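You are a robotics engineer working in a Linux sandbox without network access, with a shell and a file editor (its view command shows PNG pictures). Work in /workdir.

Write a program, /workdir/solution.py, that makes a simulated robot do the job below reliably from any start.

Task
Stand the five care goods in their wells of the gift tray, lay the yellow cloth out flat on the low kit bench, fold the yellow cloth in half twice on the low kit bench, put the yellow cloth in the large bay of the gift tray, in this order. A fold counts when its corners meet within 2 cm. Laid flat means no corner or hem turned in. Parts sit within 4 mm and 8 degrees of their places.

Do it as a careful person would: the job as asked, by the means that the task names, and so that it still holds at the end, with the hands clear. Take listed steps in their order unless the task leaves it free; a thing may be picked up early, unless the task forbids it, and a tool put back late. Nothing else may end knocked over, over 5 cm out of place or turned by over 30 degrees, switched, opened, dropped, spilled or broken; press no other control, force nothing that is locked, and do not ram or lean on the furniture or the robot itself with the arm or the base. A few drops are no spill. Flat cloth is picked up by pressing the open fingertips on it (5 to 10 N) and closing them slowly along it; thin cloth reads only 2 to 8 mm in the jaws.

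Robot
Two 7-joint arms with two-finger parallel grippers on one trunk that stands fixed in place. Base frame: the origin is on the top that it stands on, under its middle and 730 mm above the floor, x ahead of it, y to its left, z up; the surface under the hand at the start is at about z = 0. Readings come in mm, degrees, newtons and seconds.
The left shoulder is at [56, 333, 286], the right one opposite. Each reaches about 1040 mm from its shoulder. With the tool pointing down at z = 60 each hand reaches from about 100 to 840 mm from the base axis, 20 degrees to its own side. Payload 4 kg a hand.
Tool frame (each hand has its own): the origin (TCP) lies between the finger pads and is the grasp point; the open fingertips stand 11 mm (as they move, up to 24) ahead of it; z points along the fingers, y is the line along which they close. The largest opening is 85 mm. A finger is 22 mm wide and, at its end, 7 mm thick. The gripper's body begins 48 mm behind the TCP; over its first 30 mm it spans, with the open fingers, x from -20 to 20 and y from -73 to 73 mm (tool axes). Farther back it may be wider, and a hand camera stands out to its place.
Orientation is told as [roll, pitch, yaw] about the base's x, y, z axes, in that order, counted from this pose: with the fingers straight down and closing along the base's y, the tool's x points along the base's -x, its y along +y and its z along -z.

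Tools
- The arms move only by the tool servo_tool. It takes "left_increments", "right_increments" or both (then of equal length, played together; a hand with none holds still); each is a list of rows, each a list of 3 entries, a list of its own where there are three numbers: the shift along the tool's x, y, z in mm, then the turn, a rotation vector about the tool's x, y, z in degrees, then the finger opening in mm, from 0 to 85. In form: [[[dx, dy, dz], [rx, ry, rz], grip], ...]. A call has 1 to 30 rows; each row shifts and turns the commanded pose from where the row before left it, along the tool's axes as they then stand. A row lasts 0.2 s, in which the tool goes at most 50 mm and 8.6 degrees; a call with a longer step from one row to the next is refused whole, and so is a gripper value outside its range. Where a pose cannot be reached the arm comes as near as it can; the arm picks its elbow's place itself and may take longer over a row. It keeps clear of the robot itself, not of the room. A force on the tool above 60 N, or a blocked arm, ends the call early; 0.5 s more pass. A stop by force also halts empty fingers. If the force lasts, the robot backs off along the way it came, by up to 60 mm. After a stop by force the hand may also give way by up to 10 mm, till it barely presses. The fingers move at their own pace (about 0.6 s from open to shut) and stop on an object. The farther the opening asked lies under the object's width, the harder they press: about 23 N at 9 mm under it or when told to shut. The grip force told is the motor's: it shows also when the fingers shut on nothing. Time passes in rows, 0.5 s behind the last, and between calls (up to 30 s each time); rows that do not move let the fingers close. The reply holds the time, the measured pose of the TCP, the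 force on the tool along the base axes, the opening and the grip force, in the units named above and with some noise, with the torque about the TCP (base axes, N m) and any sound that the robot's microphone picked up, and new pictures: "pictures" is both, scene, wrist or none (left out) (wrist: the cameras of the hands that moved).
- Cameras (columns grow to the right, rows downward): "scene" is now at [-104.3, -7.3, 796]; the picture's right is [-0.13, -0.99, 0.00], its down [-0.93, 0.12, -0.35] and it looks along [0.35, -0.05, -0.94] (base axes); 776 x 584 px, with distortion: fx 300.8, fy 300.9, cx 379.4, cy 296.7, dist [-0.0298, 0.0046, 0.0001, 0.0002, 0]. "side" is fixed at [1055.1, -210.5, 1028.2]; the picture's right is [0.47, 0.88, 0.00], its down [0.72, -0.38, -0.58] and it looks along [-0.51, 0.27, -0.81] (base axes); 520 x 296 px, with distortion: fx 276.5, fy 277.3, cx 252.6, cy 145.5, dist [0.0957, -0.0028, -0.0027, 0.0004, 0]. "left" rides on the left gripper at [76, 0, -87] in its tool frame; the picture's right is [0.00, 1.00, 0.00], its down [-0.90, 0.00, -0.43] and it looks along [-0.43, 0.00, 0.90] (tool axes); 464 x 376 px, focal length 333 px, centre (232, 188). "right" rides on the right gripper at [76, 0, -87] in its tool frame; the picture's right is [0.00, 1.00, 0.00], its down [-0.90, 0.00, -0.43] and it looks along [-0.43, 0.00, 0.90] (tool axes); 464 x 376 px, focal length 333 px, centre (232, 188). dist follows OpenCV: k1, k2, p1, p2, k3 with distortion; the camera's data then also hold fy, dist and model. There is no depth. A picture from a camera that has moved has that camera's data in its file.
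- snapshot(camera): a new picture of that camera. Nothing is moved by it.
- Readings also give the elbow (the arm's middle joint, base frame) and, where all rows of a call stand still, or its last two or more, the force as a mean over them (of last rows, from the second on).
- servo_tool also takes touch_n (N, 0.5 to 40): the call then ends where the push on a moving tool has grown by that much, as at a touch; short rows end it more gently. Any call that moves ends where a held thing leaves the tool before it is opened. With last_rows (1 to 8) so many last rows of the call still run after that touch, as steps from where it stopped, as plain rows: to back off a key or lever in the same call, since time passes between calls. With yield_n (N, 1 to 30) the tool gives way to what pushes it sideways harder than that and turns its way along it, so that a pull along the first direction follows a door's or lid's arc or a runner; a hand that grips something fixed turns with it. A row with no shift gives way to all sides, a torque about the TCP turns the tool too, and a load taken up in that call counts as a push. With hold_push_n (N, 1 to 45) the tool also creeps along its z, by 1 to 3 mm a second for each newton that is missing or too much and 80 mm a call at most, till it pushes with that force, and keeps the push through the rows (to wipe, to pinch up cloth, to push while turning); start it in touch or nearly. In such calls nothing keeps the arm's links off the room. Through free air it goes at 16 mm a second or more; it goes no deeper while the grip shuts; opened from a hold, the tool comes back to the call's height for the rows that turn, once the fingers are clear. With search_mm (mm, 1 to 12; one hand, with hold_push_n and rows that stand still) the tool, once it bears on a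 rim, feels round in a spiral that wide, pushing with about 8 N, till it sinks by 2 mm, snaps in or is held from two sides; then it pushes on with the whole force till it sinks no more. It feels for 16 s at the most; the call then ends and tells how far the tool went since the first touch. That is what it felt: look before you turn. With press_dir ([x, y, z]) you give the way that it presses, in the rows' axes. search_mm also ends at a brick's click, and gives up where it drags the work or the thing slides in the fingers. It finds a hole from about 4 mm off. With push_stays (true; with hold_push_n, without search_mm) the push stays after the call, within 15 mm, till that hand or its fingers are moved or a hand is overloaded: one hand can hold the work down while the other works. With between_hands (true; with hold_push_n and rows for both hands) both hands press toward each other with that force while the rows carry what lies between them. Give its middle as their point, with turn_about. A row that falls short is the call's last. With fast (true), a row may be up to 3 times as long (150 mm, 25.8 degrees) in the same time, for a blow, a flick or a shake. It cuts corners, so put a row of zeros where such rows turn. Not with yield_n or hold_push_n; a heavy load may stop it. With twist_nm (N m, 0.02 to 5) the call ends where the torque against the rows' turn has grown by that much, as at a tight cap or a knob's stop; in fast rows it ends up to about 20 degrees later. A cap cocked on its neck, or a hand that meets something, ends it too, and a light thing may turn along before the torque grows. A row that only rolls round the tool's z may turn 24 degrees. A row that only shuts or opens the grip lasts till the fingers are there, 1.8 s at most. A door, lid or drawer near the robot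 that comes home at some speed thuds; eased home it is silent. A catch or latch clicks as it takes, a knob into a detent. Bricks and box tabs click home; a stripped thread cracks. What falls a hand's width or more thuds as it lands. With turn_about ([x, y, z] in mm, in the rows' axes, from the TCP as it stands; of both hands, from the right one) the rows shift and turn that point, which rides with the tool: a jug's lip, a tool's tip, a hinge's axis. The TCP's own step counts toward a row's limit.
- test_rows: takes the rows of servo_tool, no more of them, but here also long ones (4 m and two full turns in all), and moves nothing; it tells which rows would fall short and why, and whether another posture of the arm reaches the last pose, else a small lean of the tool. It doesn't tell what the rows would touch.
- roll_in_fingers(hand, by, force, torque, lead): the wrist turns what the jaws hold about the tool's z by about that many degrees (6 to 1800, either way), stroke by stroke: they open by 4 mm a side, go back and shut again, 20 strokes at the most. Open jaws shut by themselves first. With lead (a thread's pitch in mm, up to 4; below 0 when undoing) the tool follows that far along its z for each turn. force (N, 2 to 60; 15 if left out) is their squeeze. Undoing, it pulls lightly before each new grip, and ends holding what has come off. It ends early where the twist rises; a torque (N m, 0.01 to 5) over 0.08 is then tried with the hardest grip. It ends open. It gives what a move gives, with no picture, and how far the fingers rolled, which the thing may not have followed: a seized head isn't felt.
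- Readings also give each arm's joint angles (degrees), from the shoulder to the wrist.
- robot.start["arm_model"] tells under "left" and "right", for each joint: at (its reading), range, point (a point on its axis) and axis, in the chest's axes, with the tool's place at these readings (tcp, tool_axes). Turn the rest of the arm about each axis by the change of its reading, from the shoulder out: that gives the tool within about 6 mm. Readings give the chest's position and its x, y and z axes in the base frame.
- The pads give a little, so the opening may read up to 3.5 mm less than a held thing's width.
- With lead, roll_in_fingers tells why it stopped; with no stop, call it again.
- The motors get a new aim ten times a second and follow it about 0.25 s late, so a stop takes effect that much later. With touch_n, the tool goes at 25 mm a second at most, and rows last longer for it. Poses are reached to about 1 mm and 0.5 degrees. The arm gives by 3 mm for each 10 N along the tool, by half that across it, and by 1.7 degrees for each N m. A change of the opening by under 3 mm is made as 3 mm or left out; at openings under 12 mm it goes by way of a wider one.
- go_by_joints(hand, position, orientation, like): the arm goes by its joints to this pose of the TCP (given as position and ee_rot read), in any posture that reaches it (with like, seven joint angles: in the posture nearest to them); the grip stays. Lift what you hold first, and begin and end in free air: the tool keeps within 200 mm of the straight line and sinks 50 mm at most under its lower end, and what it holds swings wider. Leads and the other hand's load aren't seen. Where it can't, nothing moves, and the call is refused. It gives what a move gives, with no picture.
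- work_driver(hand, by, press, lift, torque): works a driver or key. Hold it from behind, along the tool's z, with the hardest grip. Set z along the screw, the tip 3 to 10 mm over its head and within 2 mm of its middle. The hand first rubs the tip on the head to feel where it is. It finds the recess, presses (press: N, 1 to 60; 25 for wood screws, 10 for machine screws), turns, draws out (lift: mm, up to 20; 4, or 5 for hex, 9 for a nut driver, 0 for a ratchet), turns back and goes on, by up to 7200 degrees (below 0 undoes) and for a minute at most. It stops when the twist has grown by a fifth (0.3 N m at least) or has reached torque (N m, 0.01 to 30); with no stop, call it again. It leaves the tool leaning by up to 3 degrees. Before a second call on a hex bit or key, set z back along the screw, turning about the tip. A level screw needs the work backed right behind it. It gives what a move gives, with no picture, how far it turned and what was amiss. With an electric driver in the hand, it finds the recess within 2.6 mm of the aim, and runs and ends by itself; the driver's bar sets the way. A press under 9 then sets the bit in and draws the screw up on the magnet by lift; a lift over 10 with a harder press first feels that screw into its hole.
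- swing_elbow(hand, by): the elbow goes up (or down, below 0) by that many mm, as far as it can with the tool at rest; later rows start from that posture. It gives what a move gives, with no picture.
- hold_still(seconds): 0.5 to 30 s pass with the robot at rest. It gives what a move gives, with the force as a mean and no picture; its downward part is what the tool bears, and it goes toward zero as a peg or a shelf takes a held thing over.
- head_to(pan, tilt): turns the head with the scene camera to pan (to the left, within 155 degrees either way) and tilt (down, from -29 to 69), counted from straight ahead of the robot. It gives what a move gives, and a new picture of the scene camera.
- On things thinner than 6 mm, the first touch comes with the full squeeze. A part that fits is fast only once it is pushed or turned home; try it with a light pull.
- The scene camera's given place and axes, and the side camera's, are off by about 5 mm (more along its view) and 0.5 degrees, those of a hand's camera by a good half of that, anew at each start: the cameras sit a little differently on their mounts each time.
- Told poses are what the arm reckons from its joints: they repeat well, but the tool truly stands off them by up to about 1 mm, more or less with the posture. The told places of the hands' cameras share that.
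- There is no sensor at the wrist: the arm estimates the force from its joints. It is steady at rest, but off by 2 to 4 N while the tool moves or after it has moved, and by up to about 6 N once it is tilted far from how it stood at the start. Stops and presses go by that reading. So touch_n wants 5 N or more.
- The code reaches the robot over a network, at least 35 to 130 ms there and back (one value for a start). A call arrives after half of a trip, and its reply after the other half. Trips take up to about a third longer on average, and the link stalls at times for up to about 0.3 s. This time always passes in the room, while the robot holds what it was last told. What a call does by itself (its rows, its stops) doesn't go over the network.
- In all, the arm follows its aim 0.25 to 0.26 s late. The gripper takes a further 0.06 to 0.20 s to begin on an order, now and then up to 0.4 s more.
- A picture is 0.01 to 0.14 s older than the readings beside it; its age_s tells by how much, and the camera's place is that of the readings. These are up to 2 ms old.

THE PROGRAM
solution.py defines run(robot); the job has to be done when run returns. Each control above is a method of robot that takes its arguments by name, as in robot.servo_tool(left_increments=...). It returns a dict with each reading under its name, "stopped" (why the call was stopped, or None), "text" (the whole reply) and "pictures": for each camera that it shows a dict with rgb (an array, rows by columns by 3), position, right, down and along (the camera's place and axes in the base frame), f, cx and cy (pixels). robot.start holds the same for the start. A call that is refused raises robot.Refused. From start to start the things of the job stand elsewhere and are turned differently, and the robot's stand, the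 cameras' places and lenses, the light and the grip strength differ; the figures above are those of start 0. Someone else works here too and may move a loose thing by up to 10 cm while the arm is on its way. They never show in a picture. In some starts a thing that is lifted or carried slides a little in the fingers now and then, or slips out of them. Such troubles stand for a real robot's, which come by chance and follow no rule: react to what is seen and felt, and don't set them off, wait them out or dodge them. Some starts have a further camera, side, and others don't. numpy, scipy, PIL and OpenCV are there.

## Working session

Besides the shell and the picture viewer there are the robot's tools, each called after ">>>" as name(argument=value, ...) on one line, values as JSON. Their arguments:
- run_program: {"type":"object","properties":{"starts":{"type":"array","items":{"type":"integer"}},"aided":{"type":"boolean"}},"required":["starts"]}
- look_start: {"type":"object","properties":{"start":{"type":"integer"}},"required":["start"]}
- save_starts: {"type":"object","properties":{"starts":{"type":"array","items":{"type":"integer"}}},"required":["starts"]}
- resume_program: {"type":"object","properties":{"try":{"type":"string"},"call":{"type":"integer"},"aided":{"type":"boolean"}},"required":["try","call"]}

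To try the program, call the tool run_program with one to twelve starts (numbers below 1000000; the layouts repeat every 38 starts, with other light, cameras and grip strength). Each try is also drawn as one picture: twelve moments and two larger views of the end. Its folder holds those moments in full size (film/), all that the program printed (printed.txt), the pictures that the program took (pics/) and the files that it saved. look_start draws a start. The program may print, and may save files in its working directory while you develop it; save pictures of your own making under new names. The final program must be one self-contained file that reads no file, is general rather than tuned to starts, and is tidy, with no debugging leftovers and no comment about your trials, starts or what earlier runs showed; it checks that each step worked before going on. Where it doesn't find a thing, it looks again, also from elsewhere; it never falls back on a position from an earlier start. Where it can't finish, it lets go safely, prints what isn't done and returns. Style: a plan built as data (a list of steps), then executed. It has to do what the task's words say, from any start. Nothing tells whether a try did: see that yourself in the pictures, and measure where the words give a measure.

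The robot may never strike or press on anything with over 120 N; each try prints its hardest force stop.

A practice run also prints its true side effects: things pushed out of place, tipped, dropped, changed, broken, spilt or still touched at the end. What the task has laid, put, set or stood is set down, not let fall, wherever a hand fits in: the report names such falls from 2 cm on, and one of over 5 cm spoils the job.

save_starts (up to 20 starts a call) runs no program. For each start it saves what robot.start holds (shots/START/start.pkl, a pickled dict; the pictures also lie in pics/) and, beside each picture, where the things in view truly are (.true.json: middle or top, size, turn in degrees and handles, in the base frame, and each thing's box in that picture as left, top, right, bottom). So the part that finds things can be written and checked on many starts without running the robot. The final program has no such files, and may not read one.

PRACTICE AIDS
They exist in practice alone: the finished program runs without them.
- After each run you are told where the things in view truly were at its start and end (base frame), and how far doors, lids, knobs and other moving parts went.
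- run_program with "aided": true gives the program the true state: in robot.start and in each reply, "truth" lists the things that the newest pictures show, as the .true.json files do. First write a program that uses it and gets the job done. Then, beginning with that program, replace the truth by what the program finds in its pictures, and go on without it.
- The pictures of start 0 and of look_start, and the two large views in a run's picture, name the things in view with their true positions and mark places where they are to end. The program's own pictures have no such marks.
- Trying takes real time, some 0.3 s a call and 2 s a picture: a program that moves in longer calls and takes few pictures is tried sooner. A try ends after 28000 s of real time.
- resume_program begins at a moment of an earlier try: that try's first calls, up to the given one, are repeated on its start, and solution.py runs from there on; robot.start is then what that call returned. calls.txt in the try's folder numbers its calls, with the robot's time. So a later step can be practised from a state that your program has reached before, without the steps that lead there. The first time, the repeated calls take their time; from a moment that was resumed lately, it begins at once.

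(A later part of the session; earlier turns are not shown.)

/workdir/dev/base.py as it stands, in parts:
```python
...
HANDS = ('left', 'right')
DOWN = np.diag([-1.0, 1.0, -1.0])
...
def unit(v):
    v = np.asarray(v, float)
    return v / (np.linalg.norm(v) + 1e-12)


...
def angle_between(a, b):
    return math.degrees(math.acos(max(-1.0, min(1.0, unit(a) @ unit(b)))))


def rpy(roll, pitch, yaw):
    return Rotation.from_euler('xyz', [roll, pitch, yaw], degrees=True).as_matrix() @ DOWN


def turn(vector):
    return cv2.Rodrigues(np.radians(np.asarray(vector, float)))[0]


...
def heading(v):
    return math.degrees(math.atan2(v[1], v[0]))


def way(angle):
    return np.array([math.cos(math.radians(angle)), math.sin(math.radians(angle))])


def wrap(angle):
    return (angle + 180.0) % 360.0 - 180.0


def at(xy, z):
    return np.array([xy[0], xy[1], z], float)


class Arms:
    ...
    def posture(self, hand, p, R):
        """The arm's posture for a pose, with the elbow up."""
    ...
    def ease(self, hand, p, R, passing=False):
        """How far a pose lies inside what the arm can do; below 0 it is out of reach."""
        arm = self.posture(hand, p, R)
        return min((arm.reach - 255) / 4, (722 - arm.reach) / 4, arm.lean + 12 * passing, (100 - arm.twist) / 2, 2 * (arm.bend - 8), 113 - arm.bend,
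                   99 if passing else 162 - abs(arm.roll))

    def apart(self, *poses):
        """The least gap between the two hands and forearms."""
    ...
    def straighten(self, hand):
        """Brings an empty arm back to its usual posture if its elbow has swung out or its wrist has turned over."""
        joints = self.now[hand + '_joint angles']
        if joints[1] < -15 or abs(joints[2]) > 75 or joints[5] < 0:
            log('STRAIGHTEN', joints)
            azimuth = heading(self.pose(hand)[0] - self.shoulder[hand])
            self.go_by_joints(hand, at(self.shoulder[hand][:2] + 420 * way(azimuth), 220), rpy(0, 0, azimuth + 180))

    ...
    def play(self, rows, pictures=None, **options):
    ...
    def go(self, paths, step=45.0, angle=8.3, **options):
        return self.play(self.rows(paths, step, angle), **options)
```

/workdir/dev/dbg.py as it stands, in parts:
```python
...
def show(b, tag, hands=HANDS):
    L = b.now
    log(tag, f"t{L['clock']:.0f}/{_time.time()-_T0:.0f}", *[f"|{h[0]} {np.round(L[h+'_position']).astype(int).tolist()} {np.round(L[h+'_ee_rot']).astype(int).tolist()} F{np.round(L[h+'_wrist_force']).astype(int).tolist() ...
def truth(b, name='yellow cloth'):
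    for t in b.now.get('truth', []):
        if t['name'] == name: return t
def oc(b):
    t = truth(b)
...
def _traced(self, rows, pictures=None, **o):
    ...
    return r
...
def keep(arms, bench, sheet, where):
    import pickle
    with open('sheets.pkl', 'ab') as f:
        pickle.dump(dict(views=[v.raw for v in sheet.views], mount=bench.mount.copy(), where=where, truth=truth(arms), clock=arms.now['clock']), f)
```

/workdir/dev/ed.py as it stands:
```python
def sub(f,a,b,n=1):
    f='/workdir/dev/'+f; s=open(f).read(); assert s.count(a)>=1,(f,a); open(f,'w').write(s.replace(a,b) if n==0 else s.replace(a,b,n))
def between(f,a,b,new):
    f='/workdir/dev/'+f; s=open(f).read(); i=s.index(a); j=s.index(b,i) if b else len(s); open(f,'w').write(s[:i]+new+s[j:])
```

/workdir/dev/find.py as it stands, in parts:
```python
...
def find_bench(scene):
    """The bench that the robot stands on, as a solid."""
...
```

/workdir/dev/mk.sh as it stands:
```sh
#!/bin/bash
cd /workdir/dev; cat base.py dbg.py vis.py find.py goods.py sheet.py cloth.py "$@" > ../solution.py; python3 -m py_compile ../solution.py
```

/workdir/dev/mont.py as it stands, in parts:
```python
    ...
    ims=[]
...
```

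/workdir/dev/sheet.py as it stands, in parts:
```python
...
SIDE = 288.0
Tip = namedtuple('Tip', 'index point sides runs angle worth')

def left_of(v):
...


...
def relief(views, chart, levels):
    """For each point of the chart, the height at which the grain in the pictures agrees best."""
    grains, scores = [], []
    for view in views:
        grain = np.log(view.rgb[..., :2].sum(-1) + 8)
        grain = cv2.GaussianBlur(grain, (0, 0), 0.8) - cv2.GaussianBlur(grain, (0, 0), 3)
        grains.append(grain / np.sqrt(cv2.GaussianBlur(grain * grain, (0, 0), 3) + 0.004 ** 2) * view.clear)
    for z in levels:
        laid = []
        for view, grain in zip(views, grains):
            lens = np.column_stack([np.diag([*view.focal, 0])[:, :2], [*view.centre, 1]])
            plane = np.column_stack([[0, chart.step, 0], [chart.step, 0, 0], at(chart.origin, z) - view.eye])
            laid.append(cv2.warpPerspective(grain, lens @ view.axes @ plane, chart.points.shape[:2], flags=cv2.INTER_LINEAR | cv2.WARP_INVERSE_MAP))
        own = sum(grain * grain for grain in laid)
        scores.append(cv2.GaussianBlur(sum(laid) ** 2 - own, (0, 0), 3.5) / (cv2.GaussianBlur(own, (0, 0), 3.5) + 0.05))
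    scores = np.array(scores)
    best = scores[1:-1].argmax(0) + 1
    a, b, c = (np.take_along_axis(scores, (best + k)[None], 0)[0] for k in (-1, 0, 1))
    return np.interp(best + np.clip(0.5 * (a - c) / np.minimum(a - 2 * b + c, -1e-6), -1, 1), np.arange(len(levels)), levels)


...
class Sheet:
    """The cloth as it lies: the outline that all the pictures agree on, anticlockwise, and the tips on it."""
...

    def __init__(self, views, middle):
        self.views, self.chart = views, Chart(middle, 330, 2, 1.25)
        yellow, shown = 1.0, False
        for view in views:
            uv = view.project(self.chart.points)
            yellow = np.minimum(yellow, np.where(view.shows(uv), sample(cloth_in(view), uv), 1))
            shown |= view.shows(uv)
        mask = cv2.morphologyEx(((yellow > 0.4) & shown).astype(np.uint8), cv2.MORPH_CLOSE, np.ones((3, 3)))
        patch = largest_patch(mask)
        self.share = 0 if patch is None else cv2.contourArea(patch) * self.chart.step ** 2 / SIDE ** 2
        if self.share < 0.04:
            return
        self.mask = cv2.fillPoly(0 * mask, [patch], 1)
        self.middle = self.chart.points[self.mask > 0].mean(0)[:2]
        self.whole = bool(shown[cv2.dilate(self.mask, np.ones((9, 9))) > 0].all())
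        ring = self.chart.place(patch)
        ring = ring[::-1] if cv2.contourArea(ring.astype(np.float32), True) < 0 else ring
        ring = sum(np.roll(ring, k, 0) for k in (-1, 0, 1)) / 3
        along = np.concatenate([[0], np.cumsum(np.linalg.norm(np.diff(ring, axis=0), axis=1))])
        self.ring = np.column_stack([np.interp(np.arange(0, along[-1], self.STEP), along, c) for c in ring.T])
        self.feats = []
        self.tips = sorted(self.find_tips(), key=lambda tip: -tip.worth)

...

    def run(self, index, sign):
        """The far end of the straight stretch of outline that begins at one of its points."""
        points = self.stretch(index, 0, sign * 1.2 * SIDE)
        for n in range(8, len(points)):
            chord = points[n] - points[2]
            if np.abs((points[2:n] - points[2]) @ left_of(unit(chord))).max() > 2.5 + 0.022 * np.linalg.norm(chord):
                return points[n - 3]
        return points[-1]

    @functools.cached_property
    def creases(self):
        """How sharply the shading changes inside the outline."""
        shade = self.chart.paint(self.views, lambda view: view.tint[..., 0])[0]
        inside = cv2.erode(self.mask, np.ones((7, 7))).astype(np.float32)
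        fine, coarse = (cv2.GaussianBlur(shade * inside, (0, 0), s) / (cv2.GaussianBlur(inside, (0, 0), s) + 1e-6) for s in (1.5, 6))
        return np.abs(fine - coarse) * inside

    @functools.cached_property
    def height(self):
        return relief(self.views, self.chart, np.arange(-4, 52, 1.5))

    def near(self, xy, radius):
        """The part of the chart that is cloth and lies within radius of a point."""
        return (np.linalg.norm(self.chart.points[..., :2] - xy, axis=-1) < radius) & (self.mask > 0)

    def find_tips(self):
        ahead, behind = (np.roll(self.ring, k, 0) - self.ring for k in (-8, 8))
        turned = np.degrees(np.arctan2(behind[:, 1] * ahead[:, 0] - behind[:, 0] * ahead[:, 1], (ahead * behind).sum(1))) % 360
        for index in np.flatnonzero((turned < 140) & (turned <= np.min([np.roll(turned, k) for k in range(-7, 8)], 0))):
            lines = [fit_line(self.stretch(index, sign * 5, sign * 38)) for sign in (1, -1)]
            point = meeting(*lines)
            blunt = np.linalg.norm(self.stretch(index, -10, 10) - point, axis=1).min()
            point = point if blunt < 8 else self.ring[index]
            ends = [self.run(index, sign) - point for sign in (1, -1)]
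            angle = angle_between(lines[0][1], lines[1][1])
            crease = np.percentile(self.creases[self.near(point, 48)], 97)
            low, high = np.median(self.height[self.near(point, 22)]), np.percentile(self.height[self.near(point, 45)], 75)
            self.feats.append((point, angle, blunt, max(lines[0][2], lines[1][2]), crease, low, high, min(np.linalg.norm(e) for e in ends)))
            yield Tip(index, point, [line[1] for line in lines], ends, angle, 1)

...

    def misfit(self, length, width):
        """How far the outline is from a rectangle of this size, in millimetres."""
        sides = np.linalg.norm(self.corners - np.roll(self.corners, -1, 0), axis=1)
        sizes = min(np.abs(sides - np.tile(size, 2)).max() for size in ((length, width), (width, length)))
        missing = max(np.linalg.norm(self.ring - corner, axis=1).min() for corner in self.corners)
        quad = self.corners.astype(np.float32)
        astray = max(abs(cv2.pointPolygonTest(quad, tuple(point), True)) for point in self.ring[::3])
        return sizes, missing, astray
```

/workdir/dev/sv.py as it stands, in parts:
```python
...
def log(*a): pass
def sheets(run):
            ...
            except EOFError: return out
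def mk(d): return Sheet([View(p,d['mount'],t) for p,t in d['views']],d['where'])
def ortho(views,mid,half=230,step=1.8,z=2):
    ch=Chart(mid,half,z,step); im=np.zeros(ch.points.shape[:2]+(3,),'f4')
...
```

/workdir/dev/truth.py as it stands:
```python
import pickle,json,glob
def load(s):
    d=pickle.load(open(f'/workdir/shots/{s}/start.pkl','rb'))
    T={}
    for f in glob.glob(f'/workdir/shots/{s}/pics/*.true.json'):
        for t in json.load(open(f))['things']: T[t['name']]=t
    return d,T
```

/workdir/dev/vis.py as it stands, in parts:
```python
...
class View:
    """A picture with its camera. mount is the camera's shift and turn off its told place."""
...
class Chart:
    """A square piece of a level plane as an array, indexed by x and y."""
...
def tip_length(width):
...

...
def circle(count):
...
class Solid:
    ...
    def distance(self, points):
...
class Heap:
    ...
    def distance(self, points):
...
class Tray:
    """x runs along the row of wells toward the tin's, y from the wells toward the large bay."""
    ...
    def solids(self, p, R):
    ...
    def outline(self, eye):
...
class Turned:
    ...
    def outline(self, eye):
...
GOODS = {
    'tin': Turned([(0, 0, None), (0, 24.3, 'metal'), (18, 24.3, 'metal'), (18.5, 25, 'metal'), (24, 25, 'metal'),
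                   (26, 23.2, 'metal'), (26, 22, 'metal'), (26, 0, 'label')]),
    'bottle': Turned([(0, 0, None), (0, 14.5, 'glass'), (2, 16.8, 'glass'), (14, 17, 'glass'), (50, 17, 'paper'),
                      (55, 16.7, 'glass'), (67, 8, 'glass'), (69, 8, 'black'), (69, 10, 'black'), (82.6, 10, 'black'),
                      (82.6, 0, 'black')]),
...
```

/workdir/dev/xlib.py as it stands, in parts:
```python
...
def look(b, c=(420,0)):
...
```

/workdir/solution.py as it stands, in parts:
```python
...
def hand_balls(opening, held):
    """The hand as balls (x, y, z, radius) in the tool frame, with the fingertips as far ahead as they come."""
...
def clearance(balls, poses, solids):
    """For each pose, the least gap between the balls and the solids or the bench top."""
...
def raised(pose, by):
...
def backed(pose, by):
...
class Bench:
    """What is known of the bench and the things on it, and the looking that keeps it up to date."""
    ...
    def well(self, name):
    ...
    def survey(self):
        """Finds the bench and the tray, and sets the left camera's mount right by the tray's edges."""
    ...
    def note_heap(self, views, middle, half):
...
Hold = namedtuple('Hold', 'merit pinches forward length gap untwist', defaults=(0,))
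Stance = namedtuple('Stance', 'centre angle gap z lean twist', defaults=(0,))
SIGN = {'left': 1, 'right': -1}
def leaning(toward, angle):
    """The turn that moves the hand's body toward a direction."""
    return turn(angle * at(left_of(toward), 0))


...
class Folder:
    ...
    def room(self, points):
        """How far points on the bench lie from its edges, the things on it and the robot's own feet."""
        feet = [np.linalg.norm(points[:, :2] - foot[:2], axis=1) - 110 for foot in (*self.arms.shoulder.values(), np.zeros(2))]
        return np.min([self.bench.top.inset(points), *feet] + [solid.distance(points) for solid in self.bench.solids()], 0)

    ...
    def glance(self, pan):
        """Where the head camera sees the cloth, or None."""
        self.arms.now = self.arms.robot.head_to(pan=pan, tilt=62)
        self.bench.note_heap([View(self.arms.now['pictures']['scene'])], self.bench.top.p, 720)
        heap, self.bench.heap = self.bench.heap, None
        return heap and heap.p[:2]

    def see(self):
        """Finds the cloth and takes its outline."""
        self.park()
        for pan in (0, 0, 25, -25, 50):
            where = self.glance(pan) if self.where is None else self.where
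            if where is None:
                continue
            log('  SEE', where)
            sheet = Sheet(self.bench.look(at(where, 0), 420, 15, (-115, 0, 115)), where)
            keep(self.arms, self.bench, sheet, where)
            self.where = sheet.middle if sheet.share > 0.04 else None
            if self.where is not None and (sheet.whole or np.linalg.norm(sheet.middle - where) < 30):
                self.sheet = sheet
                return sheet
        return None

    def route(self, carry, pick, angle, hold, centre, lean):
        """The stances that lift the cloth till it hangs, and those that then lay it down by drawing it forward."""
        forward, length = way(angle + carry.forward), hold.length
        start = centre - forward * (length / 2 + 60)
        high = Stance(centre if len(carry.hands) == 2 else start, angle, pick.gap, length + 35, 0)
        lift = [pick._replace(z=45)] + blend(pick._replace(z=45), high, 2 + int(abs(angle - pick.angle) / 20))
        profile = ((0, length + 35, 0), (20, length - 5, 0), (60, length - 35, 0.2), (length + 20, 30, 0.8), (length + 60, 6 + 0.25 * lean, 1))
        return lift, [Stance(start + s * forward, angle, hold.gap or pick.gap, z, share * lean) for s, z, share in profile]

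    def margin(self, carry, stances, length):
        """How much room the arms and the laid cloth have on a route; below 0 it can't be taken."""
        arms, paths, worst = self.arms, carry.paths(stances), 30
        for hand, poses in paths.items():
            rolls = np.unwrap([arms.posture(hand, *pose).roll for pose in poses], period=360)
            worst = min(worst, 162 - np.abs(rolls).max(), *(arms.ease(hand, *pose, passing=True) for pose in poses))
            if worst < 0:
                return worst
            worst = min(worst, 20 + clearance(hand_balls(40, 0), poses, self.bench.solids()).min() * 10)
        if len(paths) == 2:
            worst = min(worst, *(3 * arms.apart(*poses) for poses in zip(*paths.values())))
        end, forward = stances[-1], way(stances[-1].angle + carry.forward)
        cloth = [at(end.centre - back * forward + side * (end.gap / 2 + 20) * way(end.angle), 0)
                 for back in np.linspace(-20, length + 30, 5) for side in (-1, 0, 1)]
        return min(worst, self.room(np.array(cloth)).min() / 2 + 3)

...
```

View /workdir/dev/a.png

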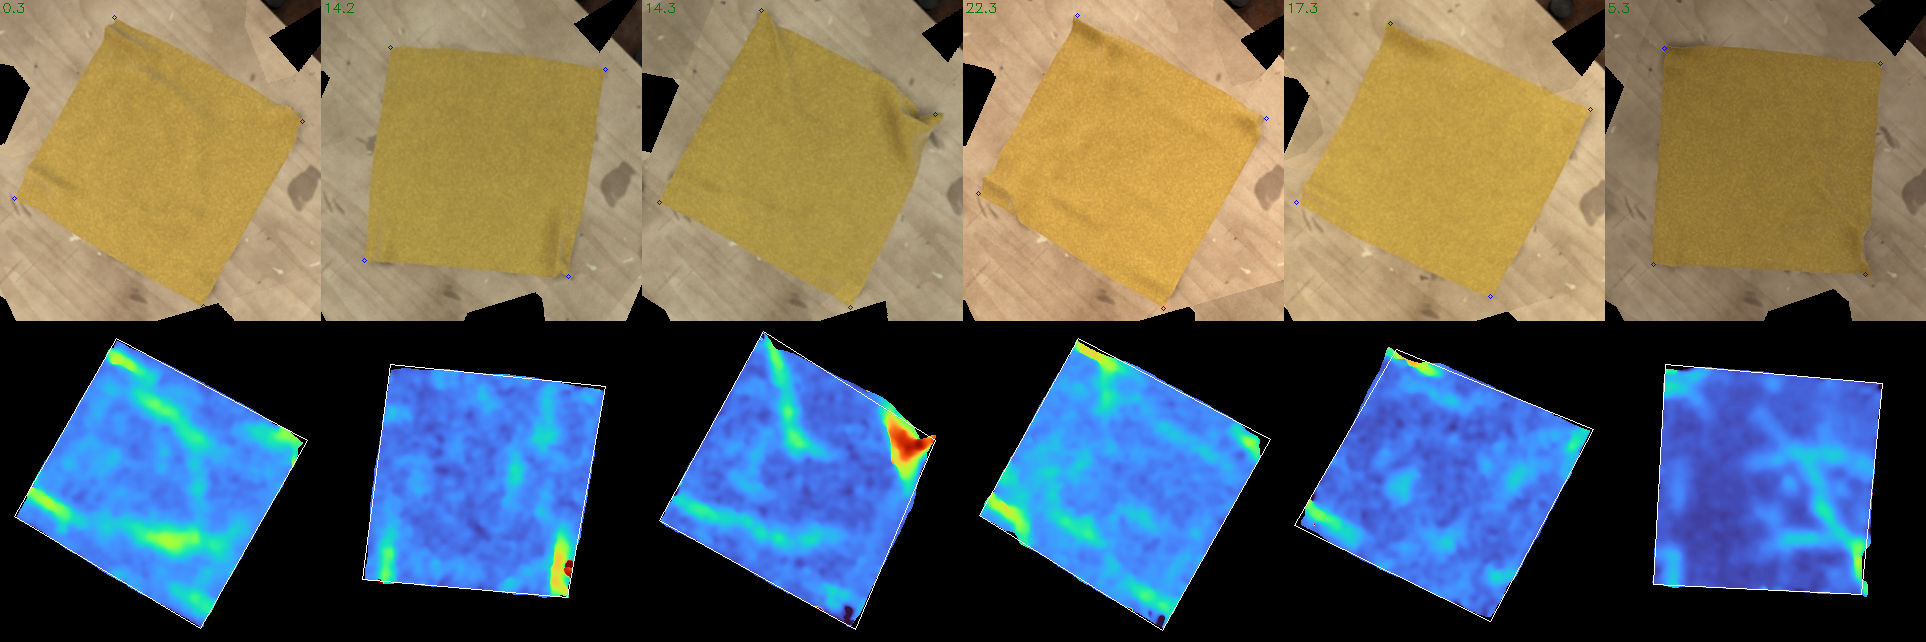

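```bash
cd /workdir/dev; export OMP_NUM_THREADS=1 OPENBLAS_NUM_THREADS=1; python3 - <<'E'
from ed import *
sub('sheet.py',"'index point sides runs angle worth'","'index point sides worth'")
between('sheet.py',"    def run(self, index, sign):","    @functools.cached_property\n    def height","")
between('sheet.py',"    @functools.cached_property\n    def height","    def near(",'''    @functools.cached_property
    def height(self):
        """The height of each point of the chart over what the cloth lies on."""
        height = relief(self.views, self.chart, self.floor + np.arange(-6, 52, 1.5))
        beside = cv2.dilate(self.mask, np.ones((31, 31))) > cv2.dilate(self.mask, np.ones((13, 13)))
        return height - np.clip(np.median(height[beside]), self.floor - 3, self.floor + 3)

''')
between('sheet.py',"            ends = [self.run(","    @functools.cached_property\n    def corners",'''            skew, rough = abs(angle_between(lines[0][1], lines[1][1]) - 88), max(lines[0][2], lines[1][2])
            low, high = np.median(self.height[self.near(point, 22)]), np.percentile(self.height[self.near(point, 45)], 75)
            doubt = 0.07 * skew + 0.7 * rough + 0.25 * max(low, 2) + 0.1 * max(high, 2) - 4.6
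            log('   tip', point, round(skew), rough, low, high, round(100 / (1 + math.exp(doubt))))
            yield Tip(index, point, [line[1] for line in lines], 1 / (1 + math.exp(doubt)))

''')
sub('sheet.py',"        self.feats = []\n","")
sub('sheet.py',"""    def __init__(self, views, middle):
        self.views, self.chart = views, Chart(middle, 330, 2, 1.25)""","""    def __init__(self, views, middle, floor=0):
        self.views, self.floor, self.chart = views, floor, Chart(middle, 300, floor + 2, 1.25)""")
sub('sv.py',"d['where'])\ndef ortho","d['where'],d.get('floor',0))\ndef ortho")
sub('dbg.py',"where=where,","where=where, floor=sheet.floor,")
E
cat > cloth.py <<'E'


# ---------------------------------------------------------------- handling the cloth

# xy is where the fingers meet. If anchored, the finger that lies toward `across` stays where it was set down.
Pinch = namedtuple('Pinch', 'xy across width anchored')
# length is what hangs under the fingers; gap is what the hands are drawn apart to, turning in line with each other.
Hold = namedtuple('Hold', 'pinches forward length gap lean splay force', defaults=(None, 0, 0, 8))
# Where cloth is laid: its middle, the height there, the headings allowed, how far it is dragged, what it is lifted over.
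Spot = namedtuple('Spot', 'centre floor angles drag over', defaults=(0, None, 60, 0))
Stance = namedtuple('Stance', 'centre angle gap z lean twist', defaults=(0,))
Plan = namedtuple('Plan', 'carry pinches pick lift lay')
SIGN = {'left': 1, 'right': -1}


def leaning(toward, angle):
    """The turn that moves the hand's body toward a direction."""
    return turn(angle * at(left_of(toward), 0))


def hem_pinch(tip, side, width):
    along = tip.sides[side]
    inward = left_of(along) * np.sign(left_of(along) @ tip.sides[1 - side])
    return Pinch(tip.point + (width + 9) * along + 0.3 * width * inward, heading(along), width, True)


def blend(a, b, count):
    return [Stance(*(u + (v - u) * (k + 1) / count for u, v in zip(a, b))) for k in range(count)]


class Carry:
    """One or two hands that hold the cloth, as a pair; a stance's angle is the heading from the right to the left one."""

    def __init__(self, yaws, twists, forward, splay):
        self.hands, self.yaws, self.twists, self.forward, self.splay = list(yaws), yaws, twists, forward, splay

    def pose(self, hand, stance):
        out = SIGN[hand] * way(stance.angle)
        yaw = stance.angle + self.yaws[hand] + (stance.twist - 1) * self.twists[hand]
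        R = leaning(way(stance.angle + self.forward), stance.lean) @ leaning(out, self.splay) @ rpy(0, 0, yaw)
        return at(stance.centre + out * stance.gap / 2, stance.z) - tip_length(0) * R[:, 2], R

    def paths(self, stances):
        return {hand: [self.pose(hand, stance) for stance in stances] for hand in self.hands}


class Handler:
    """Looks at the cloth, draws it along the bench, picks it up and lays it down."""

    def __init__(self, arms, bench):
        self.arms, self.bench = arms, bench
        self.where = bench.heap.p[:2] if bench.heap else None
        bench.heap = None
        grid = Chart((400, 0), 120, 0, 10).points.reshape(-1, 3)
        self.centre = grid[(np.minimum(self.room(grid), 250) - 0.4 * np.linalg.norm(grid - [410, 0, 0], axis=1)).argmax(), :2]

    def room(self, points):
        """How far points on the bench lie from its edges, the things on it and the robot's own feet."""
        feet = [np.linalg.norm(points[:, :2] - foot[:2], axis=1) - 110 for foot in (*self.arms.shoulder.values(), np.zeros(2))]
        return np.min([self.bench.top.inset(points), *feet] + [solid.distance(points) for solid in self.bench.solids()], 0)

    def park(self, hand):
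        p = self.arms.pose(hand)[0]
        home = self.arms.shoulder[hand] + [280, SIGN[hand] * 240, -60]
        if np.linalg.norm(p - home) > 20:
            self.arms.go({hand: [(at(p, max(p[2], 135)),), (home, rpy(0, 0, 180 + 30 * SIGN[hand]), 85)]})
        self.arms.straighten(hand)

    def glance(self, pan):
        """Where the head camera sees the cloth, or None."""
        self.arms.now = self.arms.robot.head_to(pan=pan, tilt=62)
        self.bench.note_heap([View(self.arms.now['pictures']['scene'])], self.bench.top.p, 720)
        heap, self.bench.heap = self.bench.heap, None
        return heap and heap.p[:2]

    def see(self, distance=420, floor=0):
        """Finds the cloth and takes its outline."""
        self.park('right')
        for pan in (0, 0, 25, -25, 50):
            where = self.glance(pan) if self.where is None else self.where
            if where is None:
                continue
            log('  SEE', where)
            sheet = Sheet(self.bench.look(at(where, floor), distance, 15, (-115, 0, 115)), where, floor)
            keep(self.arms, self.bench, sheet, where)
            self.where = sheet.middle if sheet.share > 0.04 else None
            if self.where is not None and np.linalg.norm(sheet.middle - where) < (90 if sheet.whole else 30):
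                log('SHEET', int(100 * sheet.share), sheet.middle, oc(self.arms))
                return sheet
        return None

    def route(self, carry, pick, angle, hold, spot):
        """The stances that lift the cloth till it hangs, and those that then lay it down by drawing it forward."""
        forward, length, drag = way(angle + carry.forward), hold.length, spot.drag
        start, gap = spot.centre - forward * (length / 2 + drag), hold.gap or pick.gap * 1.015
        low = pick._replace(z=length + 35 + spot.over if spot.over else 45)
        high = Stance(start if spot.over or not gap else spot.centre, angle, gap - 15 * bool(hold.gap), length + 35 + spot.over, 0)
        profile = ((0, length + 35, 0), (drag / 3, length - 5, 0), (drag / 3 + 40, length - 35, 0.2),
                   (length + drag - 40, 30, 0.8), (length + drag, 6 + 0.25 * hold.lean, 1))
        lay = [Stance(start + s * forward, angle, gap, spot.floor + z, share * hold.lean) for s, z, share in profile]
        return [low] + blend(low, high, 2 + int(abs(angle - pick.angle) / 20)), lay

    def margin(self, carry, stances, hold, spot):
        """How much room the arms and the laid cloth have on a route; below 0 it can't be taken."""
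        arms, paths, worst = self.arms, carry.paths(stances), 30
        for hand, poses in paths.items():
            rolls = np.unwrap([arms.posture(hand, *pose).roll for pose in poses], period=360)
            worst = min(worst, 162 - np.abs(rolls).max(), *(arms.ease(hand, *pose, passing=True) for pose in poses))
            if worst < 0:
                return worst
            worst = min(worst, 20 + clearance(hand_balls(40, 0), poses, self.bench.solids()).min() * 5)
        if len(paths) == 2:
            worst = min(worst, *(3 * arms.apart(*poses) for poses in zip(*paths.values())))
        end, forward = stances[-1], way(stances[-1].angle + carry.forward)
        cloth = [at(end.centre - back * forward + side * (end.gap / 2 + 30) * way(end.angle), 0)
                 for back in np.linspace(-20, hold.length + 30, 5) for side in (-1, 0, 1)]
        return worst if spot.floor else min(worst, self.room(np.array(cloth)).min() / 2 + 3)

    def plan(self, hold, spot):
        """Chooses the hands, how they are turned and which way the cloth is laid: (worth, Plan or None)."""
        best, pair = (0, None), len(hold.pinches) == 2
        orders = [dict(zip(order, hold.pinches)) for order in itertools.permutations(HANDS, len(hold.pinches))]
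        for pinches in orders:
            places = np.array([pinches[hand].xy for hand in HANDS if hand in pinches])
            angle = 90 + wrap(heading(places[0] - places[-1]) - 90) if pair else hold.forward
            if pair and abs(angle - 90) > 115:
                continue
            pick = Stance(places.mean(0), angle, np.linalg.norm(places[0] - places[-1]), 0, 0, 1)
            twists = {h: wrap(p.across - angle - 180 * (h == 'left')) * bool(hold.gap) for h, p in pinches.items()}
            forwards = (90, -90) if hold.forward is None else (math.copysign(90, wrap(hold.forward - angle)) * pair,)
            ends = (spot.angles or range(0, 181, 15)) if pair else [angle + wrap(a - angle) for a in spot.angles or range(0, 360, 15)]
            for forward, *flips in itertools.product(forwards, *[(90, -90)] * len(pinches)):
                carry = Carry({h: p.across + flip - angle for (h, p), flip in zip(pinches.items(), flips)}, twists, forward, hold.splay)
                if any(self.arms.ease(hand, *carry.pose(hand, pick)) < 0 for hand in pinches):
                    continue
                for end in sorted(ends, key=lambda end: abs(end - angle)):
                    bias = (1 if 'left' in pinches else 0.5) / (1 + abs(end - angle) / 200)
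                    if 15 * bias > best[0]:
                        lift, lay = self.route(carry, pick, end, hold, spot)
                        worth = bias * min(self.margin(carry, [pick] + lift + lay, hold, spot), 15)
                        best = (worth, Plan(carry, pinches, pick, lift, lay)) if worth > best[0] else best
        log('  plan', best[0], best[1] and [list(best[1][1]), round(best[1][2].angle), round(best[1][4][0].angle), best[1][0].forward])
        return best

    def touch(self, hands, floor=0):
        self.arms.go({h: [(at(self.arms.pose(h)[0], floor + 10),)] for h in hands}, step=4, touch_n=6)

    def slide_fingers(self, widths, anchors, force):
        """Slides the pressing fingertips to new openings; an anchor is the side of the finger that keeps its place."""
        rows = {}
        for hand, width in widths.items():
            before = self.arms.grip[hand]
            steps = [before] + [before + (width - before) * share for share in (0, 0.3, 0.6, 1, 1)]
            rows[hand] = [[[0, anchors[hand] * (a - b) / 2, 0], [0, 0, 0], b] for a, b in zip(steps, steps[1:])]
        self.arms.play(rows, hold_push_n=force)

    def pinch(self, plan, anchors, hold, top):
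        """Pinches the cloth up with each hand, coming down from the height top."""
        arms, (carry, pinches, pick) = self.arms, plan[:3]

        def over(hand, z):
            p, R = carry.pose(hand, pick._replace(z=z))
            return p - anchors[hand] * pinches[hand].width / 2 * R[:, 1], R, pinches[hand].width
        for hand in HANDS:
            if hand not in pinches:
                self.park(hand)
                continue
            p, R, width = over(hand, top + 65)
            here = arms.pose(hand)[0]
            aside = at(-way(pick.angle) * max(0, 220 - pick.gap), 0) * (hand == 'right' and len(pinches) == 2)
            arms.go({hand: [(at(here, max(here[2], 135)),), (p + aside, R, width), (p,)]})
        for z in (top + 4, top):
            arms.go({h: [over(h, z), (None,)] for h in pinches}, step=25)
        log('   aim', *[arms.pose(h)[0] - over(h, top)[0] for h in pinches])
        self.touch(pinches)
        log('   touch', *[arms.pose(h)[0] - over(h, 0)[0] for h in pinches])
        self.slide_fingers(dict.fromkeys(pinches, 0), anchors, hold.force)
        log('   shut', *[arms.pose(h)[0] - carry.pose(h, pick)[0] for h in pinches], [arms.width(h) for h in pinches])
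        arms.go(carry.paths([pick._replace(z=40)]), step=15)

    def holding(self, hands):
        return all(self.arms.width(hand) > 0.5 for hand in hands)

    def let_go(self, plan, anchors, pressing):
        """Opens the fingers, either smoothing the pinched ridge out or just over the cloth, and draws the hands back."""
        arms, hands = self.arms, plan.carry.hands
        if pressing:
            self.touch(hands)
            self.slide_fingers({h: plan.pinches[h].width + 4 for h in hands}, anchors, 6)
        else:
            arms.go({h: [(None, None, 26), (None,)] for h in hands})
        arms.go({h: [backed(arms.pose(h), 15), backed(arms.pose(h), 80)] for h in hands}, step=25)
        if len(hands) == 2:
            (p, _), (q, _) = map(arms.pose, HANDS)
            arms.go({'right': [(q + unit(q - p) * max(0, 230 - np.linalg.norm(q - p)),)]})

    def relay(self, hold, spot, plan, top=14):
        """Picks the cloth up, lets it hang and lays it down; true if it stayed in the fingers."""
        arms, (carry, pinches, pick, lift, lay) = self.arms, plan
        anchors = {h: p.anchored * np.sign(carry.pose(h, pick)[1][:2, 1] @ way(p.across)) for h, p in pinches.items()}
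        log(' HOLD', 1, [np.round(p.xy).tolist() for p in hold.pinches]); log('  plan', list(pinches), round(pick.angle), round(lay[0].angle), carry.forward)
        self.pinch(plan, anchors, hold, top)
        if not self.holding(pinches):
            show(arms, '  MISSED', pinches)
            self.let_go(plan, anchors, True)
            return False
        arms.go(carry.paths(lift), step=25)
        if hold.gap and self.holding(pinches):
            arms.go(carry.paths([lift[-1]._replace(gap=hold.gap)]), step=2.5, touch_n=7)
            lay = [stance._replace(gap=np.linalg.norm(arms.pose('left')[0] - arms.pose('right')[0])) for stance in lay]
        show(arms, '  up', pinches)
        for _ in range(3):
            if not arms.go(carry.paths(lay[:1] * 3 + lay[1:]), step=25):
                break
        show(arms, '  laid', pinches)
        held = self.holding(pinches)
        self.let_go(plan, anchors, not hold.lean)
        self.where = spot.centre
        return held

    def tow_path(self, sheet, xy):
        """A curve along which a point of the cloth draws the rest after it to the free middle of the bench."""
        t = np.linspace(0, 1, 13)[:, None, None]
        vias = Chart((xy + self.centre) / 2, 320, 0, 40).points[..., :2].reshape(-1, 2)
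        ends = self.centre + 165 * circle(18)
        paths = (1 - t) ** 2 * xy + 2 * t * (1 - t) * np.repeat(vias, len(ends), 0) + t ** 2 * np.tile(ends, (len(vias), 1))
        trail = [np.tile(sheet.middle, (paths.shape[1], 1))]
        for points in paths[1:]:
            lag = np.linalg.norm(points - trail[-1], axis=1, keepdims=True)
            trail.append(points + (trail[-1] - points) * np.minimum(1, max(150, np.linalg.norm(xy - sheet.middle)) / lag))
        lead = paths - trail
        lags, angles = np.linalg.norm(lead, axis=-1), np.degrees(np.unwrap(np.arctan2(lead[..., 1], lead[..., 0]), axis=0))
        hand, cloth = (self.room(np.pad(np.reshape(p, (-1, 2)), ((0, 0), (0, 1)))).reshape(lags.shape) for p in (paths, trail))
        length = np.linalg.norm(np.diff(paths, axis=0), axis=-1).sum(0)
        worth = (np.minimum(cloth, 190).mean(0) - 0.7 * np.linalg.norm(trail[-1] - self.centre, axis=1) - 0.15 * np.abs(length - 620)
                 - 400 * np.maximum(0.85 - lags.min(0) / lags[0], 0) - 5 * np.maximum(70 - hand[2:].min(0), 0))
        for k in np.argsort(-worth)[:400:4]:
            yield paths[:, k], angles[:, k]

    def tow(self, tip, paths):
        """Presses on a corner and draws it along the first of the paths that an arm can follow."""
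        arms, outward = self.arms, heading(-sum(tip.sides))
        for (points, angles), hand, flip in itertools.product(paths, HANDS, (0, 180)):
            yaws = outward + flip + angles - angles[0] + np.linspace(0, 1, len(angles)) * wrap(angles[0] - outward)
            poses = [(at(xy, 25), rpy(0, 0, yaw)) for xy, yaw in zip(points, yaws)]
            if (min(arms.ease(hand, *pose) for pose in poses) > 1 and clearance(hand_balls(22, 22), poses, self.bench.solids()).min() > 0
                    and np.abs(np.diff([arms.posture(hand, *pose).roll for pose in poses])).max() < 180):
                break
        else:
            return False
        log(' HOLD', 1, np.round(points[::3]).tolist()); log('  plan tow', hand, angles[[0, -1]])
        self.park(HANDS[hand == 'left'])
        here = arms.pose(hand)[0]
        arms.go({hand: [(at(here, max(here[2], 135)),), (at(points[0], 110), poses[0][1], 22), (at(points[0], 42),), (None,)]})
        self.touch([hand])
        arms.go({hand: [(at(p, arms.pose(hand)[0][2]), R) for p, R in poses[:1] + poses]}, step=16, angle=6, hold_push_n=7)
        show(arms, '  towed', [hand])
        arms.go({hand: [raised(arms.pose(hand), 15), raised(arms.pose(hand), 90)]}, step=25)
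        self.where = points[-1] - 150 * way(angles[-1])
        return True


class Folder(Handler):
    """Lays the cloth flat, folds it and puts it in the tray."""

    def __init__(self, arms, bench):
        super().__init__(arms, bench)
        self.sheet = self.crease = self.closed = None

    def hang(self, sheet, a, b, width):
        """Hangs the cloth from the hem between two corners and lays it out."""
        hold = Hold((hem_pinch(a, 0, width), hem_pinch(b, 1, width)), heading(-left_of(b.point - a.point)), SIDE - 10, SIDE - 2 * width)
        plan = self.plan(hold, Spot(self.centre))[1]
        return bool(plan) and self.relay(hold, Spot(self.centre), plan, 22) is not None

    def shake_out(self, xy, across):
        """Lifts the cloth by one place till it hangs free and lays it in the middle of the bench."""
        hold, spot = Hold((Pinch(xy, across + 90, 56, False),), across, 1.25 * SIDE), Spot(self.centre, over=60)
        plan = self.plan(hold, spot)[1]
        return bool(plan) and self.relay(hold, spot, plan, 45) is not None

    def draw_out(self, sheet, tip):
        return self.tow(tip, self.tow_path(sheet, tip.point + 27 * unit(sum(tip.sides))))

    def smooth(self, sheet, tip):
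        outward = unit(tip.point - sheet.middle)
        done = self.tow(tip, [(np.linspace(tip.point - 26 * outward, tip.point + 24 * outward, 4), np.full(4, heading(outward)))])
        self.where = sheet.middle + 30 * outward
        return done

    def moves(self, sheet, stalled):
        """What may open the cloth further: (merit, place, action)."""
        corners = sorted((tip for tip in sheet.tips if tip.worth > 0.12), key=lambda tip: tip.index)
        flaws = {tip.index: sheet.flaw(tip.point) for tip in sheet.tips}
        for a, b in itertools.permutations(corners, 2):
            chord = b.point - a.point
            between = [tip for tip in corners if 0 < (tip.index - a.index) % len(sheet.ring) < (b.index - a.index) % len(sheet.ring)]
            beyond = np.mean((sheet.chart.points[sheet.mask > 0][:, :2] - a.point) @ left_of(chord) < 0)
            if 150 < np.linalg.norm(chord) < SIDE + 12:
                chance = a.worth * b.worth * np.prod([1 - tip.worth for tip in between]) * np.interp(beyond, (0.1, 0.45), (1, 0.15))
                log('   pair', a.point, b.point, round(100 * beyond), round(100 * chance))
                yield 2 * chance, (a.point + b.point) / 2, functools.partial(self.hang, sheet, a, b, 44 + 6 * (stalled % 2))
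        for tip in sheet.tips:
            yield 0.02 + 0.6 * tip.worth * (sheet.share < 0.85), tip.point, functools.partial(self.draw_out, sheet, tip)
            if sheet.share > 0.94 and stalled < 3 and tip.worth > 0.05:
                yield 2 + flaws[tip.index] / 100, tip.point, functools.partial(self.smooth, sheet, tip)
            inward = unit(sum(tip.sides))
            yield (0.01 + 5 * (stalled > 3)) * (0.2 + tip.worth), tip.point, functools.partial(self.shake_out, tip.point + 40 * inward, heading(-inward))
        for across in (0, 90):
            yield 0.001, sheet.middle, functools.partial(self.shake_out, sheet.middle, across)

    def lay_flat(self):
        best, stalled, tried = 0, 0, []
        for _ in range(ROUNDS):
            sheet = self.sheet = self.see()
            if not sheet:
                return False
            best, stalled = (sheet.share, 0) if sheet.share > best + 0.02 else (best, stalled + 1)
            flaw = max(map(sheet.flaw, sheet.corners))
            log(' misfit', np.array(sheet.misfit(SIDE, SIDE)), np.array(list(map(sheet.flaw, sheet.corners))))
            if sheet.share > 0.95 and max(sheet.misfit(SIDE, SIDE)) < 16 and flaw < 12 + 3 * stalled and self.first_fold(sheet):
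                return True
            moves = [(merit * 0.25 ** sum(np.linalg.norm(place - old) < 15 for old in tried[-3:]), place, action) for merit, place, action in self.moves(sheet, stalled)]
            for merit, place, action in sorted(moves, key=lambda move: -move[0]):
                log('  try', action.func.__name__, round(100 * merit))
                if action():
                    tried.append(place)
                    best, stalled = (0, 0) if action.func == self.shake_out else (best, stalled)
                    break
        return False

    def first_fold(self, sheet):
        """The hold, spot and plan for folding the flat cloth, or None."""
        middles, options = (sheet.corners + np.roll(sheet.corners, 1, 0)) / 2, []
        for a, b in (middles[::2], middles[1::2]):
            line = unit(b - a)
            hold = Hold(tuple(Pinch(p, heading(line) + 90, 40, False) for p in (a + 14 * line, b - 14 * line)), None, SIDE / 2 + 6, lean=25)
            spot = Spot(self.centre, angles=(30, 45, 60, 120, 135, 150))
            options.append((*self.plan(hold, spot), hold, spot))
        _, plan, hold, spot = max(options, key=lambda option: option[0])
        return plan and (hold, spot, plan)

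    def fold_once(self):
        hold, spot, plan = self.first_fold(self.sheet)
        self.crease = way(plan.lay[0].angle + plan.carry.forward)
        self.sheet = self.relay(hold, spot, plan) and self.see(350)
        if self.sheet: log(' misfit', np.array(self.sheet.misfit(SIDE, SIDE / 2)), np.array(list(map(self.sheet.flaw, self.sheet.corners))))
        return bool(self.sheet) and max(self.sheet.misfit(SIDE, SIDE / 2)) < 25

    def fold_again(self):
        middles = (self.sheet.corners + np.roll(self.sheet.corners, 1, 0)) / 2
        loose, crease = (middles[pick(middles @ self.crease)] for pick in (np.argmin, np.argmax))
        line, width = unit(crease - loose), np.linalg.norm(crease - loose)
        inset = min(14, (width - 113) / 2)
        pinches = tuple(Pinch(p, heading(line) + 90, 50, False) for p in (loose + inset * line, crease - inset * line))
        hold, spot = Hold(pinches, None, SIDE / 2 + 6, lean=25, splay=4, force=9), Spot(self.centre)
        plan = self.plan(hold, spot)[1]
        if not plan:
            return False
        angle = plan.lay[0].angle
        self.closed = way(angle + plan.carry.forward) + SIGN[plan.carry.hands[1]] * way(angle)
        self.sheet = self.relay(hold, spot, plan, 18) and self.see(290)
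        if self.sheet: log(' misfit', np.array(self.sheet.misfit(SIDE / 2, SIDE / 2)), np.array(list(map(self.sheet.flaw, self.sheet.corners))))
        return bool(self.sheet) and max(self.sheet.misfit(SIDE / 2, SIDE / 2)) < 25

    def pack(self):
        """Scoops the packet up by its closed corner, which holds all the layers, and lays it in the bay."""
        p, R = self.bench.tray
        corner = self.sheet.corners[(self.sheet.corners @ self.closed).argmax()]
        inward = unit(self.sheet.corners.mean(0) - corner)
        hold = Hold((Pinch(corner + SCOOP * inward, heading(inward), SCOOP + 10, True),), heading(-inward), 0.71 * SIDE - 26, lean=25, force=7)
        spot = Spot((p + R @ [0, 35, 0])[:2] , Tray.FLOOR, [heading(R[:, 0]) + a for a in (-45, -135)], 25, 85)
        plan = self.plan(hold, spot)[1]
        self.sheet = plan and self.relay(hold, spot, plan, 24) and self.see(290, Tray.FLOOR)
        if self.sheet: log(' misfit', np.array(self.sheet.misfit(SIDE / 2, SIDE / 2)), np.array(list(map(self.sheet.flaw, self.sheet.corners))))
        return bool(self.sheet)
E
python3 - <<'E'
from ed import *
sub('sheet.py',"    def misfit(",'''    def flaw(self, corner):
        """How high the cloth stands near a corner."""
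        near = self.near(corner, 60) & (cv2.erode(self.mask, np.ones((5, 5))) > 0)
        return np.percentile(self.height[near], 90) if near.any() else 99

    def misfit(''')
E
cat > x7.py <<'E'
ROUNDS=7
def run(robot):
    global SCOOP
    SCOOP=(34,44)[int(abs(robot.start['pictures']['scene']['position'][2]) * 10) % 2]; log('SCOOP',SCOOP)
    arms=Arms(robot); bench=Bench(arms); bench.survey(); f=Folder(arms,bench); out=[]
    for step in (f.lay_flat,f.fold_once,f.fold_again,f.pack):
        ok=step(); log('STEP',step.__name__,ok,arms.now['clock'],_traced.n)
        C=np.array(truth(arms)['own_corners']); D=np.sort(np.linalg.norm(C[:,None]-C,axis=-1),axis=1)
        out.append(round(D[:,1 if step==f.fold_once else 3].max()))
        if not ok: break
    print(ok,out)
E
./mk.sh x7.py; cat t16.py
```

```text
import sys,glob,json,time; sys.path.insert(0,'/workdir/dev')
from truth import load
from rv import loadview,pics
import rv
exec(open('/workdir/solution.py').read())
def log(*a): print(*[np.round(x,1) if isinstance(x,(float,np.ndarray)) else x for x in a])
class Rb: pass
def setup(s):
    d,T=load(s); rb=Rb(); rb.start=d; arms=Arms(rb); b=Bench(arms); v=View(d['pictures']['scene']); b.top=find_bench(v)
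    c=np.array([322,371.]) if s not in (6,18,20,31,34) else np.array([286,336.]); b.tray=at(c,0),turn([0,0,45]); b.note_heap([v],c,520)
    for k in GOODS: b.goods[k]=b.well(k)
    return Folder(arms,b)
if __name__=='__main__':
  for s,fs in ((17,['006_start17/pics/001_left']),(17,['006_start17/pics/010_right']),(17,['005_start17/pics/014_right']),(17,['007_start17/pics/023_right']),(17,['007_start17/pics/035_right']),(14,['006_start14/pics/001_left'])):
    F=setup(s); V=[loadview(f'/workdir/runs/{f}.png') for f in fs]; t0=time.time()
    sh=Sheet(V,V[0].ground(np.array([[232,188.]]),0)[0]); print(fs,round(sh.share,2),sh.whole,np.round(sh.misfit(SIDE,SIDE)),[round(t.worth,2) for t in sh.tips])
    for h in sorted(F.holds(sh,0),key=lambda h:-h.merit)[:2]: print(round(h.merit,2),[p.xy.round() for p in h.pinches]); F.plan(h)
    print(time.time()-t0)
```

```bash
cd /workdir/dev; export OMP_NUM_THREADS=1 OPENBLAS_NUM_THREADS=1; cat > mock.py <<'E'
import os; os.makedirs('/tmp/mock',exist_ok=True)
from sv import *
import sv,time
from truth import load
class Rb:
    class Refused(Exception): pass
    def __init__(s,d): s.start=d; s.now=dict(d); s.now['stopped']=None; s.now['pictures']={}
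    def servo_tool(s,touch_n=None,**k):
        n=s.now=dict(s.now)
        for h in HANDS:
            rows=k.get(h+'_increments')
            if not rows: continue
            p,R=np.array(n[h+'_position'],float),rpy(*n[h+'_ee_rot']); n['clock']+=.2*len(rows)/(1+('left_increments' in k and 'right_increments' in k))
            for d,r,g in rows:
                assert np.linalg.norm(d)<=50 and np.linalg.norm(r)<=8.6 and 0<=g<=85,(d,r,g)
                p=p+R@d; R=R@turn(r); p[2]=max(p[2],24)
            n[h+'_position']=p.tolist(); n[h+'_ee_rot']=Rotation.from_matrix(R@DOWN).as_euler('xyz',degrees=True).tolist(); n[h+'_gripper_width']=max(g,2)
            j=list(n[h+'_joint angles']); j[6]=s.arms.posture(h,p,R).roll*SIGN[h]; n[h+'_joint angles']=j
        return n
def setup(s):
    d,T=load(s); rb=Rb(d); arms=rb.arms=Arms(rb); b=Bench(arms); v=View(d['pictures']['scene']); b.top=find_bench(v)
    c=np.array([322,371.]) if s not in (6,18,20,31,34) else np.array([286,336.]); b.tray=at(c,0),turn([0,0,45]); b.note_heap([v],c,520)
    for k in GOODS: b.goods[k]=b.well(k)
    os.chdir('/tmp/mock'); return Folder(arms,b)
def loud(*a):
    if not a[0].startswith(('   tip','   aim','   touch','   shut')): print(*[np.round(x,1) if isinstance(x,(float,np.ndarray)) else x for x in a])
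class Fake:
    def __init__(s,c,a,l,w): s.corners=np.array([c+way(a)*x*w/2+way(a+90)*y*l/2 for x,y in ((1,1),(-1,1),(-1,-1),(1,-1))]); s.middle=c
    def misfit(s,*a): return 0,0,0
    def flaw(s,c): return 0
E
cat > t22.py <<'E'
from mock import *
sv.log=loud; sv.show=lambda *a:0; sv.SCOOP=34
for s,i in ((0,0),(3,1),(6,1),(30,1),(17,1),(14,3)):
    F=setup(s); sh=mk(sheets(f'018_start{s}')[i]); t=time.time(); print('==',s,i,[round(t.worth,2) for t in sh.tips])
    for merit,place,action in sorted(F.moves(sh,0),key=lambda m:-m[0]):
        print(action.func.__name__,round(merit,2),place.round())
        if action(): break
    print(round(time.time()-t,1))
for s,a in ((0,10),(6,50)):
    F=setup(s); F.sheet=Fake(F.centre,a,288,288); t=time.time()
    F.see=lambda *a:Fake(F.centre,heading(F.crease),288,144); print(F.fold_once(),time.time()-t)
    F.see=lambda *a:Fake(F.centre,heading(F.closed)+45,144,144); print(F.fold_again(),time.time()-t); print(F.pack(),time.time()-t)
E
python3 t22.py 2>&1 | cut -c1-150
```

```text
== 0 0 [0.95, 0.81, 0.01, 0.0, 0.0, 0.0, 0.0]
   pair [737.1 358.8] [554.3 299.5] 58 11
   pair [554.3 299.5] [737.1 358.8] 42 17
draw_out 0.59 [737. 359.]
 HOLD 1 [[711.0, 351.0], [548.0, 124.0], [419.0, -36.0], [324.0, -129.0], [264.0, -156.0]]
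  plan tow left [   1.1 -139.7]
0.3
== 3 1 [0.96, 0.95, 0.14, 0.01]
   pair [ 306.1 -211.9] [553.3 -83.3] 1 14
   pair [553.3 -83.3] [ 306.1 -211.9] 99 0
   pair [553.3 -83.3] [492.4 100.1] 2 14
   pair [492.4 100.1] [553.3 -83.3] 98 0
draw_out 0.6 [ 306. -212.]
 HOLD 1 [[318.0, -188.0], [257.0, -22.0], [271.0, 78.0], [361.0, 110.0], [526.0, 76.0]]
  plan tow left [-123.8 -320.7]
0.2
== 6 1 [0.89, 0.87, 0.19, 0.03, 0.01, 0.01, 0.0]
   pair [ 240.  -128.2] [416.1 -69.1] 76 2
   pair [416.1 -69.1] [ 240.  -128.2] 24 1
draw_out 0.55 [348. -38.]
 HOLD 1 [[355.0, -64.0], [256.0, 45.0], [259.0, 83.0], [361.0, 52.0], [565.0, -50.0]]
  plan tow left [77.5 -0.2]
0.2
== 30 1 [0.97, 0.86, 0.74, 0.0]
   pair [ 410.6 -256.9] [284.5 -40. ] 17 70
   pair [ 410.6 -256.9] [219.2 -64.6] 48 2
   pair [284.5 -40. ] [ 410.6 -256.9] 83 3
   pair [219.2 -64.6] [ 410.6 -256.9] 52 11
hang 1.39 [ 348. -148.]
  plan 0 None
draw_out 0.6 [ 411. -257.]
 HOLD 1 [[392.0, -238.0], [493.0, -59.0], [509.0, 53.0], [439.0, 98.0], [284.0, 76.0]]
  plan tow right [-43.8 141.3]
0.5
== 17 1 [0.95, 0.67, 0.39, 0.09]
   pair [ 295.  -210.3] [519.7 -46.7] 13 34
   pair [519.7 -46.7] [ 295.  -210.3] 87 2
   pair [519.7 -46.7] [431.3  80.9] 0 64
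   pair [431.3  80.9] [519.7 -46.7] 100 6
hang 1.28 [475.  17.]
  plan 0 None
hang 0.68 [ 407. -128.]
  plan 0 None
draw_out 0.59 [520. -47.]
 HOLD 1 [[493.0, -50.0], [564.0, 73.0], [545.0, 115.0], [435.0, 78.0], [235.0, -40.0]]
  plan tow left [  6. 189.]
0.5
== 14 3 [0.97, 0.96, 0.7, 0.02]
   pair [196.7 -82. ] [338.4 173.2] 100 4
   pair [593.9  35.8] [338.4 173.2] 0 68
   pair [338.4 173.2] [196.7 -82. ] 0 94
   pair [338.4 173.2] [593.9  35.8] 100 0
smooth 2.08 [594.  36.]
 HOLD 1 [[569.0, 29.0], [617.0, 42.0]]
  plan tow left [14.9 14.9]
0.1
  plan 9.7 [['left', 'right'], 10, 120, -90]
  plan 13.6 [['left', 'right'], 100, 120, -90]
 HOLD 1 [[367.0, 78.0], [413.0, -178.0]]
  plan ['left', 'right'] 100 120 -90
 misfit [0 0 0] [0 0 0 0]
True 0.36171960830688477
  plan 0 None
False 0.5676178932189941
Traceback (most recent call last):
  File "/workdir/dev/t22.py", line 12, in <module>
    F.see=lambda *a:Fake(F.centre,heading(F.closed)+45,144,144); print(F.fold_again(),time.time()-t); print(F.pack(),time.time()-t)
                                                                                                            ~~~~~~^^
  File "<string>", line 1665, in pack
ValueError: matmul: Input operand 1 does not have enough dimensions (has 0, gufunc core with signature (n?,k),(k,m?)->(n?,m?) requires 1)
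```

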